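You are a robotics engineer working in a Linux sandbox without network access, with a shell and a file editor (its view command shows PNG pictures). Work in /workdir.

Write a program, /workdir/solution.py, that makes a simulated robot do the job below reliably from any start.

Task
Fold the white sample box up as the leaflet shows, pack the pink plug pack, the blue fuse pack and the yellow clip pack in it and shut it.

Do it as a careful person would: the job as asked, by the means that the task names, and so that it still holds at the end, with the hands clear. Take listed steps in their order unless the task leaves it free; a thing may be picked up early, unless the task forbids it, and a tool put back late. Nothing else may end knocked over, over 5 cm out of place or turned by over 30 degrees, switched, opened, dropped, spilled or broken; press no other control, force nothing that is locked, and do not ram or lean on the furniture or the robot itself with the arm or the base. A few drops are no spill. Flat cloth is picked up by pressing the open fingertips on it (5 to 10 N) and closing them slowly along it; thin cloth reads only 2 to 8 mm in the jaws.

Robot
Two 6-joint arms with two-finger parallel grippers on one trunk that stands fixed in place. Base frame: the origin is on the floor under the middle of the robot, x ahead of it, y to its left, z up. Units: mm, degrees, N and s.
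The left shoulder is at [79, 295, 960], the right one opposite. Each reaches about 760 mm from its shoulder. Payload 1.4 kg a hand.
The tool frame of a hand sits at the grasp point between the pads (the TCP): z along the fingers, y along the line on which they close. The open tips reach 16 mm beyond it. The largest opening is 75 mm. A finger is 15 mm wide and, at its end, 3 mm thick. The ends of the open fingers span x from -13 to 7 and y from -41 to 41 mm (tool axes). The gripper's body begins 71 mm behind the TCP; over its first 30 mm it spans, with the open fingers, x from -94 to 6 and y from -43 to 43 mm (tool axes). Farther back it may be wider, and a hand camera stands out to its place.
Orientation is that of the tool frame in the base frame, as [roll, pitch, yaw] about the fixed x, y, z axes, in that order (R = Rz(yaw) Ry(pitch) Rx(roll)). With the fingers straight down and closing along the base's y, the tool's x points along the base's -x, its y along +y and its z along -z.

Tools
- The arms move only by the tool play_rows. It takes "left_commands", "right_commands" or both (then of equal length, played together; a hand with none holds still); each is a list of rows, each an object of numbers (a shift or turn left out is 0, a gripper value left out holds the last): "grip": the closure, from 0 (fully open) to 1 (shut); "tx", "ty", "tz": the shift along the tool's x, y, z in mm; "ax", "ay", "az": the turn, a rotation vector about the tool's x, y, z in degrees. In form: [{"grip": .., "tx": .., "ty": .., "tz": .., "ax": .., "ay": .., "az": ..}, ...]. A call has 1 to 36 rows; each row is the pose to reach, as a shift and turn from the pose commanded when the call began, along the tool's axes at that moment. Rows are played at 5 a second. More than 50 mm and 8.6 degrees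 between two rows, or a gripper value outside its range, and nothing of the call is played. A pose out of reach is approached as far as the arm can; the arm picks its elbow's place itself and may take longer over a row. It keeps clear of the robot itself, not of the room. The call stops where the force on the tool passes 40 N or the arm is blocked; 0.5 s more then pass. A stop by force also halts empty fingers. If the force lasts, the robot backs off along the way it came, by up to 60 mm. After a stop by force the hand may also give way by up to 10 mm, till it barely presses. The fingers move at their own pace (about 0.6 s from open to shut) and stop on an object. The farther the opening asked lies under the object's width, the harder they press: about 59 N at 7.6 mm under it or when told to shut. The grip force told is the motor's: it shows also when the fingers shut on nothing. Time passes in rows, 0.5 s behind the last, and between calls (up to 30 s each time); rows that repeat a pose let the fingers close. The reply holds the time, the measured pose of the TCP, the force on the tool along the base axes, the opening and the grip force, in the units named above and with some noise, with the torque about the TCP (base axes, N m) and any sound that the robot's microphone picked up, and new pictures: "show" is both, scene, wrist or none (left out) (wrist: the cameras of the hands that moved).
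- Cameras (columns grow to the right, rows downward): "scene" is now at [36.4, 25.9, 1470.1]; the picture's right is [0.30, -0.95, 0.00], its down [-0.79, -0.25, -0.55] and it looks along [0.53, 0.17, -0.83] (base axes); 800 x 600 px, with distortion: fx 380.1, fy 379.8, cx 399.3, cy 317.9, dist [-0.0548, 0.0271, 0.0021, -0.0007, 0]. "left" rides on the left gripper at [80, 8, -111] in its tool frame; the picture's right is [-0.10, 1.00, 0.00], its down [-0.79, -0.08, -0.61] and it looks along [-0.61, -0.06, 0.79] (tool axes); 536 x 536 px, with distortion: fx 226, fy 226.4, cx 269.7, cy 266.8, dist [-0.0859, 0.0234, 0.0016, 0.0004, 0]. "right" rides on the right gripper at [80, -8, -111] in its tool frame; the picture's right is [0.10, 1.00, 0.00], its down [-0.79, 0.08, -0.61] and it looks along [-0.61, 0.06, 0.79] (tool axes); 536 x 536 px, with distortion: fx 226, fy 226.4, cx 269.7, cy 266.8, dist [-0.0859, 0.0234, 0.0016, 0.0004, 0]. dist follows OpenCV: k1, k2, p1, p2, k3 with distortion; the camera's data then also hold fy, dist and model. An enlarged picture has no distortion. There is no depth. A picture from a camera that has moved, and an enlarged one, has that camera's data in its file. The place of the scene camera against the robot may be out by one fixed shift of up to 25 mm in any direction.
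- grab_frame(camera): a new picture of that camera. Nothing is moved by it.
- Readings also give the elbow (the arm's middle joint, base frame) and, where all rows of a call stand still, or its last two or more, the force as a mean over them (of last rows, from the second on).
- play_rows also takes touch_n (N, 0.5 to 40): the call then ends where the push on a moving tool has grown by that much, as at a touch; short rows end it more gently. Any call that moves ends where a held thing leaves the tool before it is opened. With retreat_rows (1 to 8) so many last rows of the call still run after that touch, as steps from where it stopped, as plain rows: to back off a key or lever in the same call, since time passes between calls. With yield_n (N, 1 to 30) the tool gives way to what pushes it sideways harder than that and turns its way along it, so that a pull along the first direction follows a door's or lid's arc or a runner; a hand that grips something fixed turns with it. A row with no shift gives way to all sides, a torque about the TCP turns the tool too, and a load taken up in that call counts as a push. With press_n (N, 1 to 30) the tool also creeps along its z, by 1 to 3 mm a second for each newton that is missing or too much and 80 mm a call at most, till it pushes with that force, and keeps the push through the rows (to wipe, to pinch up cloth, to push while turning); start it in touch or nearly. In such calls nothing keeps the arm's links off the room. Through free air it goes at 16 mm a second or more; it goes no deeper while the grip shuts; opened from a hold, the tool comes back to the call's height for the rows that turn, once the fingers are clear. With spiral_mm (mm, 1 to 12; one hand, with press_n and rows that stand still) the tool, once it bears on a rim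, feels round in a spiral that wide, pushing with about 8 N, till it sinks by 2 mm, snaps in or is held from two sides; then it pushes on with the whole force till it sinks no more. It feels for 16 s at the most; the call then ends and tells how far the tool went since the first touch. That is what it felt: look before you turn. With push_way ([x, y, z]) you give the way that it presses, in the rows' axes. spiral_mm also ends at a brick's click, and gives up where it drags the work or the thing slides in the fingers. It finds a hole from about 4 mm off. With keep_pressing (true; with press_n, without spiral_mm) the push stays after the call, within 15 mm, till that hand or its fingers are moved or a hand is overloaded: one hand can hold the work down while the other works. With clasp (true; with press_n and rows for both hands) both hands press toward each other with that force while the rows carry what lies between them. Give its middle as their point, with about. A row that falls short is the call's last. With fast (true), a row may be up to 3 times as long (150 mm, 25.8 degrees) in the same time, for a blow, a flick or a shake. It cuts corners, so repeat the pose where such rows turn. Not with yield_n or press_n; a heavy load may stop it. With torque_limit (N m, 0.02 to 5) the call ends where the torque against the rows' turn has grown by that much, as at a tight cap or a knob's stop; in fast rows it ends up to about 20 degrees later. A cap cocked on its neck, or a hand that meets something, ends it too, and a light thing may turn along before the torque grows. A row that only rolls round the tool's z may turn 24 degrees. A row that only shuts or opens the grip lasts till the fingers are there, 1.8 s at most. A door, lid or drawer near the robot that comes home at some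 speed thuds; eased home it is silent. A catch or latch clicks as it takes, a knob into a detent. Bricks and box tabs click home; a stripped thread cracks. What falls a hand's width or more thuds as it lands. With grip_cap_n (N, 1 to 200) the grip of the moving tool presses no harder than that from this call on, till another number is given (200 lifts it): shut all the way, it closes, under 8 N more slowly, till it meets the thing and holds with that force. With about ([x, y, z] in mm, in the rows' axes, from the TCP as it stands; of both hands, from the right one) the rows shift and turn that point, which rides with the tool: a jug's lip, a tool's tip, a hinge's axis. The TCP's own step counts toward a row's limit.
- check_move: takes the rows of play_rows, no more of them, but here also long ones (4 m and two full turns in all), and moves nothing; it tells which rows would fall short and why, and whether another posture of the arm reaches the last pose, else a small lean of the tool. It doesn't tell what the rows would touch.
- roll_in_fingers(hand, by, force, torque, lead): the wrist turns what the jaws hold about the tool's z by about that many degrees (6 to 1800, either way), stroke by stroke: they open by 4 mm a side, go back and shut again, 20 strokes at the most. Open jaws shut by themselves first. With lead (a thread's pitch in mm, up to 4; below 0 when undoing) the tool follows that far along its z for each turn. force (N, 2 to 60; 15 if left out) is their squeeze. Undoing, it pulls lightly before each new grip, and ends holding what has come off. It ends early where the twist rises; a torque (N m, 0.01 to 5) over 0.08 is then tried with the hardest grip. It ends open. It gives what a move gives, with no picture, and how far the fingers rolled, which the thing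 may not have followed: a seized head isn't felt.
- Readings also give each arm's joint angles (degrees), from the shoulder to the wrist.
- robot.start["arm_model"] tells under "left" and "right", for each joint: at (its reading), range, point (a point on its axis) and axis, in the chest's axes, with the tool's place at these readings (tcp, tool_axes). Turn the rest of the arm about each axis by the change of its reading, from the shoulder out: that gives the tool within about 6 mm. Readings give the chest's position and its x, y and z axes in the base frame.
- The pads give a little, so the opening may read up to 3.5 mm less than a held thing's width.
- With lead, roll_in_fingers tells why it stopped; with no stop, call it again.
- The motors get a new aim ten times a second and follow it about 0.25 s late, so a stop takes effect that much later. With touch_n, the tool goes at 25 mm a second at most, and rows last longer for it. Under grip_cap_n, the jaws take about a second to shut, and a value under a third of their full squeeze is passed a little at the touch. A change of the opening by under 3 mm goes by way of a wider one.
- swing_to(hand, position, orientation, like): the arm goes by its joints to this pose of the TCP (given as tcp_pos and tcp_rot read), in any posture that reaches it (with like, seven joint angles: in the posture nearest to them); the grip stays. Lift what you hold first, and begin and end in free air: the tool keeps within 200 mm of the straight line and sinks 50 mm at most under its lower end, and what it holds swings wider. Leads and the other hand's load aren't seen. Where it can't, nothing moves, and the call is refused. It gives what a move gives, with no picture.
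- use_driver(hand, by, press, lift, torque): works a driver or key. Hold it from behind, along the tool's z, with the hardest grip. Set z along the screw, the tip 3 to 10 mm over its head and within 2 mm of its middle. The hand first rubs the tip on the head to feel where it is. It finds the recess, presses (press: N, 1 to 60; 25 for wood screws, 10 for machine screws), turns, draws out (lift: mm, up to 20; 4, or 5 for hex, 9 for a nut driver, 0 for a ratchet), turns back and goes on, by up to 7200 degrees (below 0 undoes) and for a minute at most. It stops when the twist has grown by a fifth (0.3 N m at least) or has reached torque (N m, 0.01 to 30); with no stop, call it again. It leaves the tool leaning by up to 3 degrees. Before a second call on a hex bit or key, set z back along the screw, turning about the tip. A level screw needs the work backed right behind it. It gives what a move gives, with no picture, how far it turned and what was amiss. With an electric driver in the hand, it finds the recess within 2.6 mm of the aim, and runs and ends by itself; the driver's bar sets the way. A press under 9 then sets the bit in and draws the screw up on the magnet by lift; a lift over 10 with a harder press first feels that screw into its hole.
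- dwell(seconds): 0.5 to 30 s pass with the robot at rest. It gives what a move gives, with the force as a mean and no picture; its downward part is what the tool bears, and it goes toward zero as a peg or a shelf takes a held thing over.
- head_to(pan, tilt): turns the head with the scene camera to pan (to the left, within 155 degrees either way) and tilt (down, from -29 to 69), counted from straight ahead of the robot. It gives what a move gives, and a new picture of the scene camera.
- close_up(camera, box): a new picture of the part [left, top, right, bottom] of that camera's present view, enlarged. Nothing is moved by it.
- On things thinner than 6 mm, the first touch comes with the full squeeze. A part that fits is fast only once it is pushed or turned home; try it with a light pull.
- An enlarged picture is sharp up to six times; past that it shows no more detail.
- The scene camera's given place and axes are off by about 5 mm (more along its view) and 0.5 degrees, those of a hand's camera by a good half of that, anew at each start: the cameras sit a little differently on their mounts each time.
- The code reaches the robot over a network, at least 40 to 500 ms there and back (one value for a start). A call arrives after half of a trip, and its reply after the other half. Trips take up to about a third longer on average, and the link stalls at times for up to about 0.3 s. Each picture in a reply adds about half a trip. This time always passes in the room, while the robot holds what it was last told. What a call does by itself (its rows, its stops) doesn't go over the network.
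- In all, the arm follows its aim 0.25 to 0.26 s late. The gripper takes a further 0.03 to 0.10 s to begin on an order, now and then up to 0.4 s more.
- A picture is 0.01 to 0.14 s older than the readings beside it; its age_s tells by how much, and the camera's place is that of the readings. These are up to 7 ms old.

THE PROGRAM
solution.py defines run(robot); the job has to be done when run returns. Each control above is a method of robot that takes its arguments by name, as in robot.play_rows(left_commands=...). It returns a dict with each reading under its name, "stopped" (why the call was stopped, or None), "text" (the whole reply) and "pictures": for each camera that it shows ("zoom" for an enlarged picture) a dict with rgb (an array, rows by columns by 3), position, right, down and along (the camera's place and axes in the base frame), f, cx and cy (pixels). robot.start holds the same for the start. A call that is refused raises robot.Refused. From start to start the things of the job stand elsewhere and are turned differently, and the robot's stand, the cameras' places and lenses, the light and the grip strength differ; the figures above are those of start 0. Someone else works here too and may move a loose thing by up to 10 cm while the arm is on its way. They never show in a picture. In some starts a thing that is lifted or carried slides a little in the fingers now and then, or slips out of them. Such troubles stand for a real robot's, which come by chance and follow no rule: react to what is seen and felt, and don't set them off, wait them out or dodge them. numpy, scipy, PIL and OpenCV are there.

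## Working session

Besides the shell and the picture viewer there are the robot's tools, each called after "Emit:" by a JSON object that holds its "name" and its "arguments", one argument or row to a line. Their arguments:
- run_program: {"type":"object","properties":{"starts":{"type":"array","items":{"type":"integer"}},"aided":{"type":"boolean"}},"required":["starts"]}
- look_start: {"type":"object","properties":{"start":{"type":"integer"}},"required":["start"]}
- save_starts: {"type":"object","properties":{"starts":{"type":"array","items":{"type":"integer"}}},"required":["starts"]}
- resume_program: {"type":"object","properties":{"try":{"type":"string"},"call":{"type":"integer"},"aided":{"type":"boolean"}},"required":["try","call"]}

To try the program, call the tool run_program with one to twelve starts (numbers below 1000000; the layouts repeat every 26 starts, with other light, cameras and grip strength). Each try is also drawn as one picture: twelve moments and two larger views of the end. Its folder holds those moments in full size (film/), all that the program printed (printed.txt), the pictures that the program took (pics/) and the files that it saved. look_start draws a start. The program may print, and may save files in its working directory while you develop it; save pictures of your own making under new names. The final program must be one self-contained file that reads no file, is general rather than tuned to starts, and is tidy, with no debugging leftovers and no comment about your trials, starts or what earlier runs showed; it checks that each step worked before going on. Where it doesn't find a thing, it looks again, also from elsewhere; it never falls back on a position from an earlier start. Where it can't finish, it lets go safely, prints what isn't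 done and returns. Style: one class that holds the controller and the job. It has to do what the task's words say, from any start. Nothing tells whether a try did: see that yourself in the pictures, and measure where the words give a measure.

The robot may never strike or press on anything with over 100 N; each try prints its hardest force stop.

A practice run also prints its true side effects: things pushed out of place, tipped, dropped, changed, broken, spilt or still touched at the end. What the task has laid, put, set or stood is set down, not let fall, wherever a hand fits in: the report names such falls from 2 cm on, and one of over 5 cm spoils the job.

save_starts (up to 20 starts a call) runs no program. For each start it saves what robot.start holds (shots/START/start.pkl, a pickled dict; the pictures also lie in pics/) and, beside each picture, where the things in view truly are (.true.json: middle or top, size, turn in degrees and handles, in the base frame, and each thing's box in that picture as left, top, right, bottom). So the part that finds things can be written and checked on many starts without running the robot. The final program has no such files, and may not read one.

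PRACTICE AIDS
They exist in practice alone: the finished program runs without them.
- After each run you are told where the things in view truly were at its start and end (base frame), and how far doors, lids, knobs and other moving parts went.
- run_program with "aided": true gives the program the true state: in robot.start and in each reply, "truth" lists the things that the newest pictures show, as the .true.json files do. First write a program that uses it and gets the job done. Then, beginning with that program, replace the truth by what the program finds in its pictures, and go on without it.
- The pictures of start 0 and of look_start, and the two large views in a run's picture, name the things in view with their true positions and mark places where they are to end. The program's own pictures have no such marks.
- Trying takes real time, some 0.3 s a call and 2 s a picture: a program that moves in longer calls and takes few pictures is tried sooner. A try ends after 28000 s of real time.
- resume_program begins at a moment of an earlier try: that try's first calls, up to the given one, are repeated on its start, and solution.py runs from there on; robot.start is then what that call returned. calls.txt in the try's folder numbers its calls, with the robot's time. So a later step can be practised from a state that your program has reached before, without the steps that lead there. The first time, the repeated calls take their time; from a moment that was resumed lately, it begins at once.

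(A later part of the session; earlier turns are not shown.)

```bash
cd /workdir && ls && ls exp src && wc -l src/* && cat b lg wm
```

```text
b
ba.pkl
ba.py
ba2.py
build.py
core.py
dev.py
dry.py
exp
kin.py
lg
log.txt
mont.py
off.py
pics
rect.py
replay.py
runs
shots
solution.py
src
start0
stiff.py
wm
exp:
base.py
e1.py
e10.py
e11.py
e12.py
e13.py
e14.py
e15.py
e16.py
e17.py
e18.py
e19.py
e2.py
e20.py
e21.py
e22.py
e23.py
e24.py
e25.py
e26.py
e27.py
e28.py
e29.py
e3.py
e30.py
e31.py
e32.py
e33.py
e34.py
e35.py
e36.py
e37.py
e38.py
e4.py
e5.py
e6.py
e7.py
e8.py
e9.py

src:
00_head.py
10_arm.py
15_room.py
20_see.py
30_hold.py
35_shift.py
40_fold.py
45_ears.py
50_front.py
90_dev.py
  142 src/00_head.py
  115 src/10_arm.py
  110 src/15_room.py
  207 src/20_see.py
   72 src/30_hold.py
   39 src/35_shift.py
  111 src/40_fold.py
   55 src/45_ears.py
   43 src/50_front.py
   98 src/90_dev.py
  992 total
#!/bin/sh
# ./b eN [run call] [grep]
cd /workdir; rm -f /tmp/dry/*
if [ -n "$2" ] && [ "$2" != - ]; then
 d=$(ls -d runs/$2_*); f=$d/state_$3.pkl
 if [ ! -f $f ]; then f=/tmp/state.pkl; python3 -c "
import pickle,os
n=$3; l='$d/look_%03d.pkl'%n
if os.path.exists(l):
    d=pickle.load(open(l,'rb')); s=d['state']; s['box']=d.get('nbox',d['tbox']); s['angle']=dict(d.get('nangle',d['tangle'])); pickle.dump(s,open('$f','wb'))
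else:
    g=open('$d/states.pkl','rb')
    while True:
        k,s=pickle.load(g)
        if k==n: open('$f','wb').write(s); break
" || exit 1; fi
 python3 build.py exp/$1.py $f
else python3 build.py exp/$1.py; fi && python3 dry.py $4
#!/bin/sh
d=${1:-$(ls -d /workdir/runs/* | tail -1)}; echo $d; grep -v '\[\] $' $d/log.txt | grep -v "grab_frame\|\[''\] $" | cut -c1-${W:-260}
#!/usr/bin/env python3
import sys,glob
from PIL import Image,ImageDraw
d=sorted(glob.glob('/workdir/runs/*'))[-1]
cols=int(sys.argv[1]) if len(sys.argv)>1 else 3
crop=tuple(map(int,sys.argv[2].split(','))) if len(sys.argv)>2 and sys.argv[2]!='-' else None
pat=sys.argv[3] if len(sys.argv)>3 else 'w_*.jpg'
fs=sorted(glob.glob(pat if '/' in pat else d+'/'+pat)); ims=[Image.open(f) for f in fs]
if crop: ims=[m.crop(crop) for m in ims]
w=min(ims[0].width,1500//cols); ims=[m.resize((w,m.height*w//m.width),Image.LANCZOS) for m in ims]; h=max(m.height for m in ims)
o=Image.new('RGB',(w*cols,h*-(-len(ims)//cols)))
for i,(m,f) in enumerate(zip(ims,fs)):
    ImageDraw.Draw(m).text((3,3),f.split('/')[-1][:-4],fill=(255,0,0)); o.paste(m,(i%cols*w,i//cols*h))
o.save('/workdir/pics/m.jpg',quality=90)
```

```bash
cd /workdir && cat src/00_head.py src/10_arm.py
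```

```text
"""Fold the white sample box, pack the three packs in it and shut it.

Frames: "base" is the robot's; "table" lies in the table top where the flat blank was first seen; "box" rides
on the underside of the box's floor, with y toward the lid and z up. Units are mm, degrees and N.
"""
from itertools import product

import cv2
import numpy as np
from numpy.linalg import inv, norm
from scipy.ndimage import map_coordinates
from scipy.optimize import least_squares
from scipy.spatial.transform import Rotation

HANDS = ("left", "right")

# The arm's links, and its joints' ranges from the shoulder to the wrist.
SHOULDER_OUT, UPPER_ARM, FOREARM, ELBOW_BEND, WRIST_LINK = 20.0, 264.0, 252.2, 13.76, 74.0
WRIST_TO_TCP = np.array([44.0, 0.0, 166.3])
JOINT_LOW = np.array([-140.0, -88.0, 26.0, -88.0, -88.0, -118.0])
JOINT_HIGH = np.array([140.0, 118.0, 175.0, 88.0, 88.0, 118.0])
JOINT_STIFFNESS = np.array([70.0, 70.0, 45.0, 12.5, 10.5, 10.5])  # N m / rad
MOST_GIVE = 102.0  # a call that ends with the hand much farther than this from its aim counts as blocked
PASSING_GIVE = 160.0
MOST_ROWS = 36
DOWN = np.diag([-1.0, 1.0, -1.0])
TRUNK_FRONT, TRUNK_TOP = 168.0, 875.0
FULL_OPENING = 75.0
TIP = 16.0  # how far the fingertips reach beyond the TCP

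# The blank: each panel's parent, a point on its crease, the crease's axis, and its outline when flat.
CARD = 3.0
CREASE_MOMENT = 1.55  # N mm that bend one mm of crease
PANELS = {
    "floor": (None, (0, 0), (1, 0), [(-71.5, -61.5), (71.5, -61.5), (71.5, 61.5), (-71.5, 61.5)]),
    "front": ("floor", (0, -61.5), (-1, 0), [(-72.8, -61.5), (-72.8, -104.6), (72.8, -104.6), (72.8, -61.5)]),
    "rim": ("front", (0, -104.6), (-1, 0), [(-68.7, -104.6), (-68.7, -111.3), (68.7, -111.3), (68.7, -104.6)]),
    "inner": ("rim", (0, -111.3), (-1, 0),
              [(-68.7, -111.3), (-66, -151.1), (-56.7, -151.1), (-54.7, -154), (-23.7, -154), (-21.7, -151.1),
               (21.7, -151.1), (23.7, -154), (54.7, -154), (56.7, -151.1), (66, -151.1), (68.7, -111.3)]),
    "back": ("floor", (0, 61.5), (1, 0), [(71.5, 61.5), (71.5, 104.7), (-71.5, 104.7), (-71.5, 61.5)]),
    "lid": ("back", (0, 104.7), (1, 0), [(67, 104.7), (67, 217.6), (-67, 217.6), (-67, 104.7)]),
    "flap": ("lid", (0, 217.6), (1, 0), [(62.3, 217.6), (50.7, 252), (-50.7, 252), (-62.3, 217.6)]),
}
for _side, _s in (("far", 1), ("near", -1)):
    for _name, _parent, _point, _axis, _outline in (
            ("side", "floor", (71.5, 0), (0, -1), [(71.5, -58.2), (114.5, -58.2), (114.5, 58.2), (71.5, 58.2)]),
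            ("front ear", _side + " side", (94, -58.2), (-1, 0),
             [(75.6, -58.2), (75.6, -113), (103, -113), (112.6, -93), (112.6, -58.2)]),
            ("back ear", _side + " side", (94, 58.2), (1, 0),
             [(112.6, 58.2), (112.6, 88), (103, 108.4), (75.6, 108.4), (75.6, 58.2)]),
            ("wing", "lid", (67, 161), (0, -1),
             [(67, 111), (74, 112.7), (80, 116.8), (87, 123.7), (94, 134.7), (102, 149), (102, 197.2), (67, 210.2)])):
        PANELS[_side + " " + _name] = (_parent, (_s * _point[0], _point[1]), (_axis[0], _s * _axis[1]),
                                       [(_s * x, y) for x, y in _outline][::_s])
SLOTS = [[(x, -56.5), (x, -52), (x + 37, -52), (x + 37, -56.5)] for x in (-57.5, 20.5)]

# Pinching a panel: its width and the places along its crease that suit; the forces down, inward and of the grip.
PINCHES = {"near side": (43, (0, 22, -22, 45, -45)), "far side": (43, (0, 22, -22, 45, -45)),
           "near wing": (35, (-10, 3, -27)), "far wing": (35, (10, -3, 27)),
           "flap": (34.4, (0, 20, -20, 38, -38)), "rim": (46.5, (0,))}
PINCH_PUSH, PINCH_PULL, PINCH_GRIP = 22.0, 10.0, 15.0
TILTS = (0, 15, -15, 30, -30)
EAR_SWEEP = 142.0


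class Stuck(Exception):
    """A step that could not be done."""


def other(hand):
    return HANDS[hand == "left"]


def turn(axis, angles):
    """The rotation about x, y or z by an angle, or by each of many."""
    k, angles = "xyz".index(axis), np.radians(angles)
    i, j = (k + 1) % 3, (k + 2) % 3
    matrix = np.zeros(np.shape(angles) + (3, 3))
    matrix[..., k, k], matrix[..., i, i], matrix[..., j, j] = 1.0, np.cos(angles), np.cos(angles)
    matrix[..., j, i], matrix[..., i, j] = np.sin(angles), -np.sin(angles)
    return matrix


def pose(position=(0, 0, 0), rotation=np.eye(3)):
    position, rotation = np.asarray(position, float), np.asarray(rotation, float)
    matrix = np.zeros(np.broadcast_shapes(position.shape[:-1], rotation.shape[:-2]) + (4, 4))
    matrix[..., :3, :3], matrix[..., :3, 3], matrix[..., 3, 3] = rotation, position, 1.0
    return matrix


def from_step(step):
    """The pose of a shift and a rotation vector."""
    step = np.array(step, float)
    return pose(step[..., :3], Rotation.from_rotvec(step[..., 3:], degrees=True).as_matrix())


def to_step(matrix):
    return np.concatenate([matrix[..., :3, 3], Rotation.from_matrix(matrix[..., :3, :3]).as_rotvec(degrees=True)], -1)


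def placed(points, rotation, point_in_tool):
    """The tool poses that bring a point of the tool to given points."""
    return pose(np.asarray(points, float) - (rotation @ np.asarray(point_in_tool, float)[..., None])[..., 0], rotation)


def apply(matrix, points):
    return np.asarray(points, float) @ matrix[:3, :3].T + matrix[:3, 3]


def unit(vectors):
    vectors = np.asarray(vectors, float)
    return vectors / np.maximum(norm(vectors, axis=-1, keepdims=True), 1e-9)


PARKED = {"left": pose([230, 430, 1000], DOWN), "right": pose([230, -430, 1000], DOWN)}


class BoxJob:
    """The controller and the job."""

    def __init__(self, robot):
        self.robot = robot
        self.reading = robot.start
        chest = np.array(robot.start["chest position"])
        self.shoulder = {h: chest + [*robot.start["arm_model"][h]["point"][0][:2], 0.0] for h in HANDS}
        self.command = {h: self.read_pose(h) for h in HANDS}
        self.opening = {h: FULL_OPENING for h in HANDS}
        self.holder = None
        self.unsure = set()
        self.joint_error = {h: np.zeros(6) for h in HANDS}
        self.arm_base = {h: pose() for h in HANDS}
        self.mount = {h: inv(self.read_pose(h)) @ self.camera_pose(robot.start["pictures"][h]) for h in HANDS}
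        self.mount_error = {h: np.zeros(6) for h in HANDS}
        self.sightings = {h: [] for h in HANDS}
        self.tip_rays = {}
        self.scene = robot.start["pictures"]["scene"]
        self.scene_base = pose()
        self.table = pose()
        self.box = pose()
        self.angle = dict.fromkeys(PANELS, 0.0)

    # ---------------------------------------------------------------- the arms

    def read_pose(self, hand):
        roll, pitch, yaw = self.reading[hand + "_tcp_rot"]
        return pose(self.reading[hand + "_tcp_pos"], turn("z", yaw) @ turn("y", pitch) @ turn("x", roll))

    def forward(self, hand, joints):
        """The tool's pose in the base frame at these joint angles."""
        q = np.radians(joints)
        upper, fore, wrist = q[..., 1], q[..., 1] + q[..., 2] - np.radians(ELBOW_BEND), q[..., 1:4].sum(-1)
        out = SHOULDER_OUT + UPPER_ARM * np.sin(upper) + FOREARM * np.sin(fore) + WRIST_LINK * np.sin(wrist)
        up = UPPER_ARM * np.cos(upper) + FOREARM * np.cos(fore) + WRIST_LINK * np.cos(wrist)
        rotation = (turn("z", joints[..., 0]) @ turn("y", np.degrees(wrist)) @ turn("x", joints[..., 4])
                    @ turn("z", joints[..., 5]))
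        centre = self.shoulder[hand] + np.stack([out * np.cos(q[..., 0]), out * np.sin(q[..., 0]), up], -1)
        return pose(centre + rotation @ WRIST_TO_TCP, rotation)

    def inverse(self, hand, poses):
        """The joint angles for poses in the base frame; out of reach, the elbow leaves its range."""
        x, z = poses[..., :3, 0], poses[..., :3, 2]
        centre = poses[..., :3, 3] - poses[..., :3, :3] @ WRIST_TO_TCP - self.shoulder[hand]
        swing = np.arctan2(centre[..., 1], centre[..., 0])
        radial = np.stack([np.cos(swing), np.sin(swing), 0 * swing], -1)
        across = np.cross([0, 0, 1], radial)
        wrist = np.arctan2((z * radial).sum(-1), z[..., 2]) % (2 * np.pi)
        lean = -np.arcsin(np.clip((z * across).sum(-1), -1, 1))
        unrolled = unit(np.cross(across, z))
        roll = np.arctan2((np.cross(unrolled, x) * z).sum(-1), (unrolled * x).sum(-1))
        out = (centre * radial).sum(-1) - SHOULDER_OUT - WRIST_LINK * np.sin(wrist)
        up = centre[..., 2] - WRIST_LINK * np.cos(wrist)
        bend = np.arccos(np.clip((out ** 2 + up ** 2 - UPPER_ARM ** 2 - FOREARM ** 2) / (2 * UPPER_ARM * FOREARM), -1, 1))
        upper = np.arctan2(out, up) - np.arctan2(FOREARM * np.sin(bend), UPPER_ARM + FOREARM * np.cos(bend))
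        elbow = bend + np.radians(ELBOW_BEND)
        return np.degrees(np.stack([swing, upper, elbow, wrist - upper - elbow, lean, roll], -1))

    def true_pose(self, hand, read):
        """Where the tool truly is in the table frame when the motors read this pose."""
        return self.arm_base[hand] @ self.forward(hand, self.inverse(hand, read) + self.joint_error[hand])

    def joints_for(self, hand, poses):
        return self.inverse(hand, inv(self.arm_base[hand]) @ poses) - self.joint_error[hand]

    def joint_room(self, hand, poses):
        """How many degrees the tightest joint has left at poses in the table frame."""
        joints = self.joints_for(hand, poses)
        return np.minimum(joints - JOINT_LOW, JOINT_HIGH - joints).min(-1)

    def where(self, hand):
        return self.true_pose(hand, self.read_pose(hand))

    def aim(self, hand):
        return self.true_pose(hand, self.command[hand])

    def force(self, hand):
        """The force on the tool along the box's axes."""
        force = self.reading.get(hand + "_mean force") or self.reading[hand + "_wrist_force"]
        return (self.table @ self.box)[:3, :3].T @ force

    def pushing(self, hand, tools, forces, point_in_tool=(0, 0, TIP), most=MOST_GIVE):
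        """The poses to ask for so that the soft arm stays at poses and pushes with forces, both in the box frame."""
        frame = inv(self.box) @ self.arm_base[hand]
        joints = self.inverse(hand, inv(frame) @ tools)
        nudged = frame @ self.forward(hand, joints[..., None, :] + np.vstack([np.zeros(6), np.eye(6)]) * 0.01)
        tips = nudged[..., :3, 3] + (nudged[..., :3, :3] * np.asarray(point_in_tool)[..., None, None, :]).sum(-1)
        levers = (tips[..., 1:, :] - tips[..., :1, :]) / 1000 / np.radians(0.01)
        turns = (levers * np.asarray(forces, float)[..., None, :]).sum(-1) / JOINT_STIFFNESS
        give = 950 * norm((levers * turns[..., None]).sum(-2), axis=-1, keepdims=True)
        return frame @ self.forward(hand, joints + np.degrees(turns) / np.maximum(give / most, 1))

    @staticmethod
    def spread(start, poses, step, angle=7.0):
        """Poses along straight lines through the given ones, at most a row apart."""
        rows = []
        for goal in poses:
            whole = to_step(inv(start) @ goal)
            count = max(1, int(np.ceil(max(norm(whole[:3]) / step, norm(whole[3:]) / angle) - 0.05)))
            rows += list(start @ from_step(np.outer(np.arange(1, count + 1) / count, whole)))
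            start = goal
        return rows

    def rows_for(self, hand, tools, step, openings):
        """The motor poses and the grips of the rows that lead through poses in the box frame."""
        rows, grips, last = [self.command[hand]], [], self.aim(hand)
        for tool, width in zip(tools, np.broadcast_to(openings, len(tools))):
            joints = self.joints_for(hand, np.array(self.spread(last, [self.box @ tool], step)))
            reachable = self.forward(hand, np.clip(joints, JOINT_LOW + 0.5, JOINT_HIGH - 0.5))
            part = self.spread(rows[-1], reachable, 46.0, 8.0)
            rows, grips, last = rows + part, grips + [1 - float(width) / FULL_OPENING] * len(part), self.box @ tool
        return rows[1:], grips

    def move(self, hand, tools, step=30.0, opening=None, rest=0, **options):
        """Lead a hand through poses in the box frame, with one opening or one for each; False if it was stopped."""
        rows, grips = self.rows_for(hand, list(tools) or [inv(self.box) @ self.aim(hand)], step,
                                    self.opening[hand] if opening is None else opening)
        rows, grips = np.array(rows + rows[-1:] * rest), grips + grips[-1:] * rest
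        self.opening[hand] = (1 - grips[-1]) * FULL_OPENING
        for first in range(0, len(rows), MOST_ROWS):
            steps = to_step(inv(self.command[hand]) @ rows[first:first + MOST_ROWS]).tolist()
            commands = [dict(zip(("tx", "ty", "tz", "ax", "ay", "az"), s), grip=g) for s, g in zip(steps, grips[first:])]
            self.reading = self.robot.play_rows(**{hand + "_commands": commands}, **options)
            self.command[hand] = rows[first:first + MOST_ROWS][-1]
            if self.reading["stopped"] or hand + " hand out of reach" in self.reading["text"]:
                self.command[hand] = self.read_pose(hand)
                self.unsure.add(hand)
            if self.reading["stopped"]:
                return False
        return True

    def swing(self, hand, goal):
        """Go by the joints to a pose in the base frame."""
        angles = Rotation.from_matrix(goal[:3, :3]).as_euler("xyz", degrees=True)
        self.reading = self.robot.swing_to(hand=hand, position=goal[:3, 3].tolist(), orientation=angles.tolist())
        self.command[hand] = self.read_pose(hand) if self.reading["stopped"] else goal
        self.unsure.discard(hand)
```

```bash
cd /workdir && cat src/15_room.py src/30_hold.py src/50_front.py exp/e38.py
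```

```text
    # ---------------------------------------------------------------- keeping clear

    @staticmethod
    def finger_balls(opening):
        """Balls (x, y, z, radius in the tool frame) that fill the two fingers."""
        balls = []
        for back in (1.4, 5, 10, 16, 23, 31, 40, 50, 61, 74):
            radius = np.interp(back, (0, 28, 55, 75), (1.35, 3.3, 8.5, 12))
            edge = np.interp(back, (0, 61, 72), (-6, -66, -92))
            for x in np.linspace(7 - radius, edge + radius, 3 + int(back / 14)):
                balls += [(x, s * (opening / 2 + radius), 16 - back, radius) for s in (-1, 1)]
        return np.array(balls)

    def bulk(self, hand, tools, opening):
        """Centres and radii of balls that fill a hand and its forearm, for tool poses in the box frame."""
        balls = [(x, y, -86, 17) for x in (-79, -56, -32, -9) for y in (-28, 0, 28)]
        balls += [(-44, 0, -115, 31), (-44, 0, -140, 31), (-44, 0, -166, 36), (88, 9 if hand == "left" else -9, -122, 20)]
        balls = np.vstack([self.finger_balls(opening), balls, [(x, 0, -128, 11) for x in range(-5, 70, 17)]])
        centres = balls[:, :3] @ np.swapaxes(tools[..., :3, :3], -1, -2) + tools[..., None, :3, 3]
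        q = np.radians(self.inverse(hand, inv(self.arm_base[hand]) @ self.box @ tools))[..., None, :]
        upper, fore, wrist = q[..., 1], q[..., 1] + q[..., 2] - np.radians(ELBOW_BEND), q[..., 1:4].sum(-1)
        along, down, out, radii = np.array([(1, 1, 45, 36), (1, 0.5, 35, 32), (1, 0, 0, 42), (0.8, 0, 0, 40),
                                            (0.6, 0, 0, 40), (0.4, 0, 0, 40)]).T
        reach = (SHOULDER_OUT + UPPER_ARM * np.sin(upper) + along * FOREARM * np.sin(fore)
                 + down * WRIST_LINK * np.sin(wrist) - out * np.cos(wrist))
        up = (UPPER_ARM * np.cos(upper) + along * FOREARM * np.cos(fore)
              + down * WRIST_LINK * np.cos(wrist) + out * np.sin(wrist))
        arm = self.shoulder[hand] + np.stack([reach * np.cos(q[..., 0]), reach * np.sin(q[..., 0]), up], -1)
        return np.concatenate([centres, apply(inv(self.box) @ self.arm_base[hand], arm)], -2), np.r_[balls[:, 3], radii]

    @staticmethod
    def gap(one, other):
        """The least distance between two sets of balls; the first may hold many poses."""
        (a, ra), (b, rb) = one, other
        squares = (a ** 2).sum(-1)[..., None] + (b ** 2).sum(-1) - 2 * a @ b.T
        return (np.sqrt(np.maximum(squares, 0)) - rb - ra[:, None]).min((-1, -2))

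    def panel_pose(self, name, angles=None):
        """What takes a panel from the flat blank to its place in the box frame."""
        parent, point, axis, _ = PANELS[name]
        if parent is None:
            return pose()
        crease = pose([*point, CARD / 2], turn("z", np.degrees(np.arctan2(axis[1], axis[0]))))
        angle = {**self.angle, **(angles or {})}[name]
        return self.panel_pose(parent, angles) @ crease @ pose(rotation=turn("x", angle)) @ inv(crease)

    @staticmethod
    def beside(name, points):
        """How far points of the flat blank's plane lie outside a panel's outline."""
        corners = cv2.convexHull(np.float32(PANELS[name][3]))[:, 0]
        normals = unit(np.roll(corners, -1, 0) - corners)[:, ::-1] * [1, -1]
        return (points[..., :2] @ normals.T - (corners * normals).sum(1)).max(-1)

    def card_gap(self, bulk, names=PANELS, angles=None):
        """The least distance from a hand's balls to some panels."""
        gaps = []
        for name in names:
            local = apply(inv(self.panel_pose(name, angles)), bulk[0])
            gaps.append(np.hypot(np.maximum(self.beside(name, local), 0), local[..., 2] - CARD / 2) - CARD / 2 - bulk[1])
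        return np.min(gaps, (0, -1))

    def world_gap(self, bulk):
        """The least distance from a hand's balls to the robot's trunk and to what stands around the box."""
        centres, radii = apply(self.box, bulk[0]), bulk[1]
        base = apply(self.table, centres)
        trunk = np.hypot(np.maximum(base[..., 0] - TRUNK_FRONT, 0), np.maximum(base[..., 2] - TRUNK_TOP, 0))
        clutter = np.interp(norm(centres[..., :2], axis=-1), (150, 160, 290, 300), (0, 20, 20, 65))
        above = np.where(radii > 10, centres[..., 2] - clutter, np.inf)
        behind = 150 + 0.3 * centres[..., 2] - centres[..., 0]
        return (np.min([trunk, above, behind], 0) - radii).min(-1)

    def other_gap(self, hand, bulk):
        """The least distance from a hand's balls to the other hand, as it stands and as it is aimed."""
        hand = other(hand)
        return np.min([self.gap(bulk, self.bulk(hand, inv(self.box) @ tool, self.opening[hand]))
                       for tool in (self.where(hand), self.aim(hand))], 0)

    def reach_room(self, hand, tools):
        """How much room the joints have at poses in the box frame, weighed like a distance."""
        joints = self.joints_for(hand, self.box @ tools)
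        return (np.minimum(joints - JOINT_LOW, JOINT_HIGH - joints) * [3, 3, 0.8, 3, 3, 3]).min(-1)

    def box_top(self):
        return max(apply(self.panel_pose(n), np.c_[p[3], np.zeros(len(p[3]))])[:, 2].max() for n, p in PANELS.items())

    def travel(self, hand, goal, opening):
        """Go up, over the box and the other hand, and down to a pose in the box frame."""
        if self.holder == hand:
            self.let_up(hand)
        if hand in self.unsure or norm((self.command[hand] - self.read_pose(hand))[:3, 3]) > 9:
            self.swing(hand, pose([0, 0, 10]) @ self.read_pose(hand))
        start, frame = inv(self.box) @ self.aim(hand), inv(self.box) @ self.arm_base[hand]
        parked = self.inverse(hand, PARKED[hand]) + self.joint_error[hand]
        ways = []
        for detour in (0.0, 0.3, 0.6, 1.0):
            ends = [pose([0, 0, max(0, max(self.box_top(), 20) + 55 - p[2, 3])]) @ p for p in (start, goal)]
            a, b = np.clip(self.inverse(hand, inv(frame) @ ends), JOINT_LOW + 2, JOINT_HIGH - 2)
            t = np.linspace(0, 1, 2 + int((abs(a - b).max() + detour * abs(a - parked).max()) / 14))[:, None]
            way = frame @ self.forward(hand, a + (b - a) * t + 4 * t * (1 - t) * detour * (parked - (a + b) / 2))
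            bulk = self.bulk(hand, way, max(opening, self.opening[hand]))
            gaps = np.min([self.world_gap(bulk), self.other_gap(hand, bulk) - 10, self.card_gap(bulk)], 0)
            ways.append((min(gaps.min(), gaps[0] - 2, gaps[-1] - 2, 15), -detour, list(way)))
        way = max(ways, key=lambda w: w[:2])[2] + [goal]
        if not self.move(hand, way, 40.0, [self.opening[hand]] + [opening] * (len(way) - 1)):
            raise Stuck("the %s hand was stopped on its way" % hand)

    def park(self, hand):
        if norm(self.command[hand][:3, 3] - PARKED[hand][:3, 3]) > 30:
            self.travel(hand, inv(self.box) @ self.true_pose(hand, PARKED[hand]), self.opening[hand])

    # ---------------------------------------------------------------- holding the box down

    @staticmethod
    def merged(*bulks):
        """One set of balls out of several, each of which may hold many poses."""
        return (np.vstack([c.reshape(-1, 3) for c, _ in bulks]),
                np.concatenate([np.broadcast_to(r, c.shape[:-1]).ravel() for c, r in bulks]))

    def raised(self, angles=None):
        """The panels that do not lie flat."""
        return [n for n in PANELS if self.panel_pose(n, angles)[2, 2] < 0.99]

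    def plan_hold(self, hand, spots, force, work, stages):
        """The best pose in which shut fingers press on one of some spots, and how much room it has.

        It keeps clear of the balls that the working hand sweeps, and of the panels at each of some stages.
        """
        spot, way, lean, spin = (a.ravel() for a in np.meshgrid(
            range(len(spots)), np.arange(0, 360, 15), np.arange(10, 59, 8), np.arange(0, 360, 30)))
        rotations = turn("z", way) @ turn("y", lean) @ turn("z", spin) @ DOWN
        corners = np.c_[np.clip(-40 * rotations[:, 2, :2], (-6, -2.7), (7, 2.7)), np.full(len(spot), TIP)]
        tools = placed(np.array([[*s, CARD] for s in spots])[spot], rotations, corners)
        aims = self.pushing(hand, tools, [0, 0, -force])
        room = np.minimum(self.reach_room(hand, tools), self.reach_room(hand, aims) + 12)
        cost = 0.12 * lean + 1.0 * spot
        best = (-np.inf, -np.inf, None)
        for k in np.argsort(cost - np.minimum(room, 25)):
            if min(room[k], 25) - cost[k] <= best[0]:
                break
            bulk = self.bulk(hand, tools[k], 0)
            least = min(25, room[k], self.world_gap(bulk) + 5, self.gap(bulk, work) - 3)
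            if least - cost[k] > best[0]:
                least = min(least, self.gap(self.bulk(hand, aims[k], 0), work),
                            *(self.card_gap(bulk, self.raised(s), s) + 15 for s in stages if self.raised(s)))
            if least - cost[k] > best[0]:
                best = (least - cost[k], least, tools[k])
        return best[1:]

    def hold_for(self, strokes, spots, force, stages):
        """Choose one of some strokes, and press the box down with the other hand, clear of it.

        A stroke is its merit, its hand, and that hand's poses, aims and openings.
        """
        best, tried = (-np.inf, None, None), []
        for stroke in strokes:
            merit, hand, tools, aims, openings = stroke[:5]
            if merit <= best[0] or len(tried) == 8:
                break
            if any(h == hand and norm(to_step(inv(t) @ tools[0])[3:]) < 35 for h, t in tried):
                continue
            tried.append((hand, tools[0]))
            some = np.linspace(0, len(tools) - 1, 5).round().astype(int)
            work = self.merged(*[self.bulk(hand, np.array([tools[k], aims[k]]), openings[k]) for k in some])
            room, hold = self.plan_hold(other(hand), spots, force, work, stages)
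            if room > 5 and merit + min(room - 18, 0) > best[0]:
                best = (merit + min(room - 18, 0), stroke[1:], hold)
        _, stroke, hold = best
        if stroke is None:
            raise Stuck("there is no room for both hands at the box")
        holder = other(stroke[0])
        if self.holder != holder or norm(to_step(inv(self.box @ hold) @ self.where(holder))) > 14:
            self.park(stroke[0])
            self.travel(holder, pose([0, 0, 14]) @ hold, 0)
            self.move(holder, [pose([0, 0, -4]) @ hold, self.pushing(holder, hold, [0, 0, -force])], 10.0)
            self.holder = holder
        return stroke

    def let_up(self, hand):
        """Take the load off the holding hand and lift it a little."""
        tool, self.holder = inv(self.box) @ self.where(hand), None
        self.move(hand, [tool, pose([0, 0, 18]) @ tool], 14.0)

    # ---------------------------------------------------------------- the front wall

    def follow(self, hand, tools, aims, openings, within=4.0, waits=0, **options):
        """Go through poses under light loads, and make up for what the soft arm falls short by."""
        extra = np.zeros(3)
        for tool, aim, (opening, near, wait) in zip(tools, aims, np.broadcast(openings, within, waits)):
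            for _ in range(4):
                if not self.move(hand, [pose(extra) @ aim], 12.0, opening, 5 * int(wait), **options):
                    if "left the tool" in self.reading["stopped"]:
                        continue
                    return False
                miss = apply(tool, (0, 0, TIP)) - apply(inv(self.box) @ self.where(hand), (0, 0, TIP))
                extra = np.clip(extra + np.clip(0.6 * miss, -5, 5), -16, 16)
                self.trace(hand, miss, extra)
                if norm(miss) < near:
                    break
        return True

    def straddling(self, way, rows):
        """Poses and aims of a hand that closes across a crease.

        A row holds the place of the inner fingertip (outward, up), the inward roll, the opening, and the push
        (inward, down).
        """
        hand, crease, flip, tilt = way
        out, up, roll, opening, inward, down = np.array(rows, float).T
        upright, zero = turn("x", tilt) @ turn("z", 90 * flip) @ DOWN, 0 * roll
        inner = np.c_[zero + np.clip(-40 * upright[2, 0], -6, 7), flip * opening / 2, zero + TIP]
        tools = crease[..., None, :, :] @ placed(np.c_[out, zero, up], turn("y", -roll) @ upright, inner)
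        return tools, self.pushing(hand, tools, np.c_[-inward, zero, -down] @ inv(crease[..., :3, :3]), inner)

    def straddle_strokes(self, panel, rows):
        """The ways in which either hand can go through some rows at a crease, best first."""
        strokes, openings = [], np.array(rows)[:, 3]
        for hand, flip, tilt in product(HANDS, (1, -1), np.arange(-48, 49, 8)):
            way = hand, self.crease_frame(panel), flip, tilt
            tools, aims = self.straddling(way, rows)
            room = min(self.reach_room(hand, tools).min() - 3, self.reach_room(hand, aims).min(), 20)
            if room > 0:
                room = min(room, self.world_gap(self.bulk(hand, tools, 30)).min() + 10)
                strokes.append((room - 0.25 * abs(tilt), hand, tools, aims, openings, way))
        return sorted(strokes, key=lambda s: -s[0])

def outer(x,z,r,w,*rest): return (x-w*np.cos(np.radians(r)),z-w*np.sin(np.radians(r)),r,w,*rest)
def run(robot):
    j=Dev(robot,STATE); z=np.zeros(3)
    def go(way,rows,**k):
        rows=np.array(rows,float); tools,aims=j.straddling(way,rows[:,:6]); h=way[0]
        j.say(h,'room',j.reach_room(h,aims).min().round(),'gap',j.other_gap(h,j.bulk(h,tools,20)).min().round(),j.world_gap(j.bulk(h,tools,20)).min().round())
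        j.follow(h,tools,aims,rows[:,3],rows[:,6],rows[:,7],**k)
    def to(way,row): j.travel(way[0],j.straddling(way,[row])[0][0],row[3])
    j.shown=['back','lid','flap','near wing','far wing','near back ear','far back ear']
    R=('right',j.crease_frame('front'),1,8)
    j.verbose=False
    to(R,(-20,62,0,34,0,0)); go(R,[(-20,55,0,34,0,0,3,0),(-20,10,0,34,0,0,4,0),(-3.3,10,0,0,0,0,9,1)],grip_cap_n=40)
    S=pose([35,0,0],turn('z',-5)); j.box=j.box@S
    go(R,[(-1,13,-12,0,0,0,4,0)]); j.verbose=True
    L=('left',j.crease_frame('back'),-1,0)
    to(L,(178,40,-45,0,0,0)); go(L,[(172,12,-45,0,0,0,9,0),(130,14,-45,0,0,0,9,0)])
    go(R,[(-3.3,10,0,0,0,8,9,0)]); j.look('right'); j.save()
    go(L,[(122,45,-45,0,0,-1.5,9,0),(104,80,-45,0,1,-1,9,0),(80,104,-43,0,1,-1,9,0),(54,119,-40,0,1.5,0,9,0),(6,131,-36,0,1.5,0,9,0),(-33,126,-33,0,2,1,6,0),(-48,118,-30,0,2,1,5,0)])
    j.save()
    go(R,[outer(1.5,10,0,24,1,0,9,1),outer(1.5,36,0,24,1,0,3,0),outer(1.5,37,-22,40,1,0,3,0),outer(1.5,36,-45,40,1.5,0,3,0),outer(1.5,36,-45,0,1.5,0,3,1)])
    j.save()
    go(L,[(-70,97,-25,0,1.5,2,6,0),(-80,80,-22,0,1,2,5,0),(-84,68,-20,0,1,2.5,5,0)]); j.snap('a',(0,0,30),110)
    go(L,[(-87,58,-20,0,1,3,9,0),(-88,47,-20,0,1,4,9,1)]); j.save(); j.snap('b',(0,0,30),110)
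```

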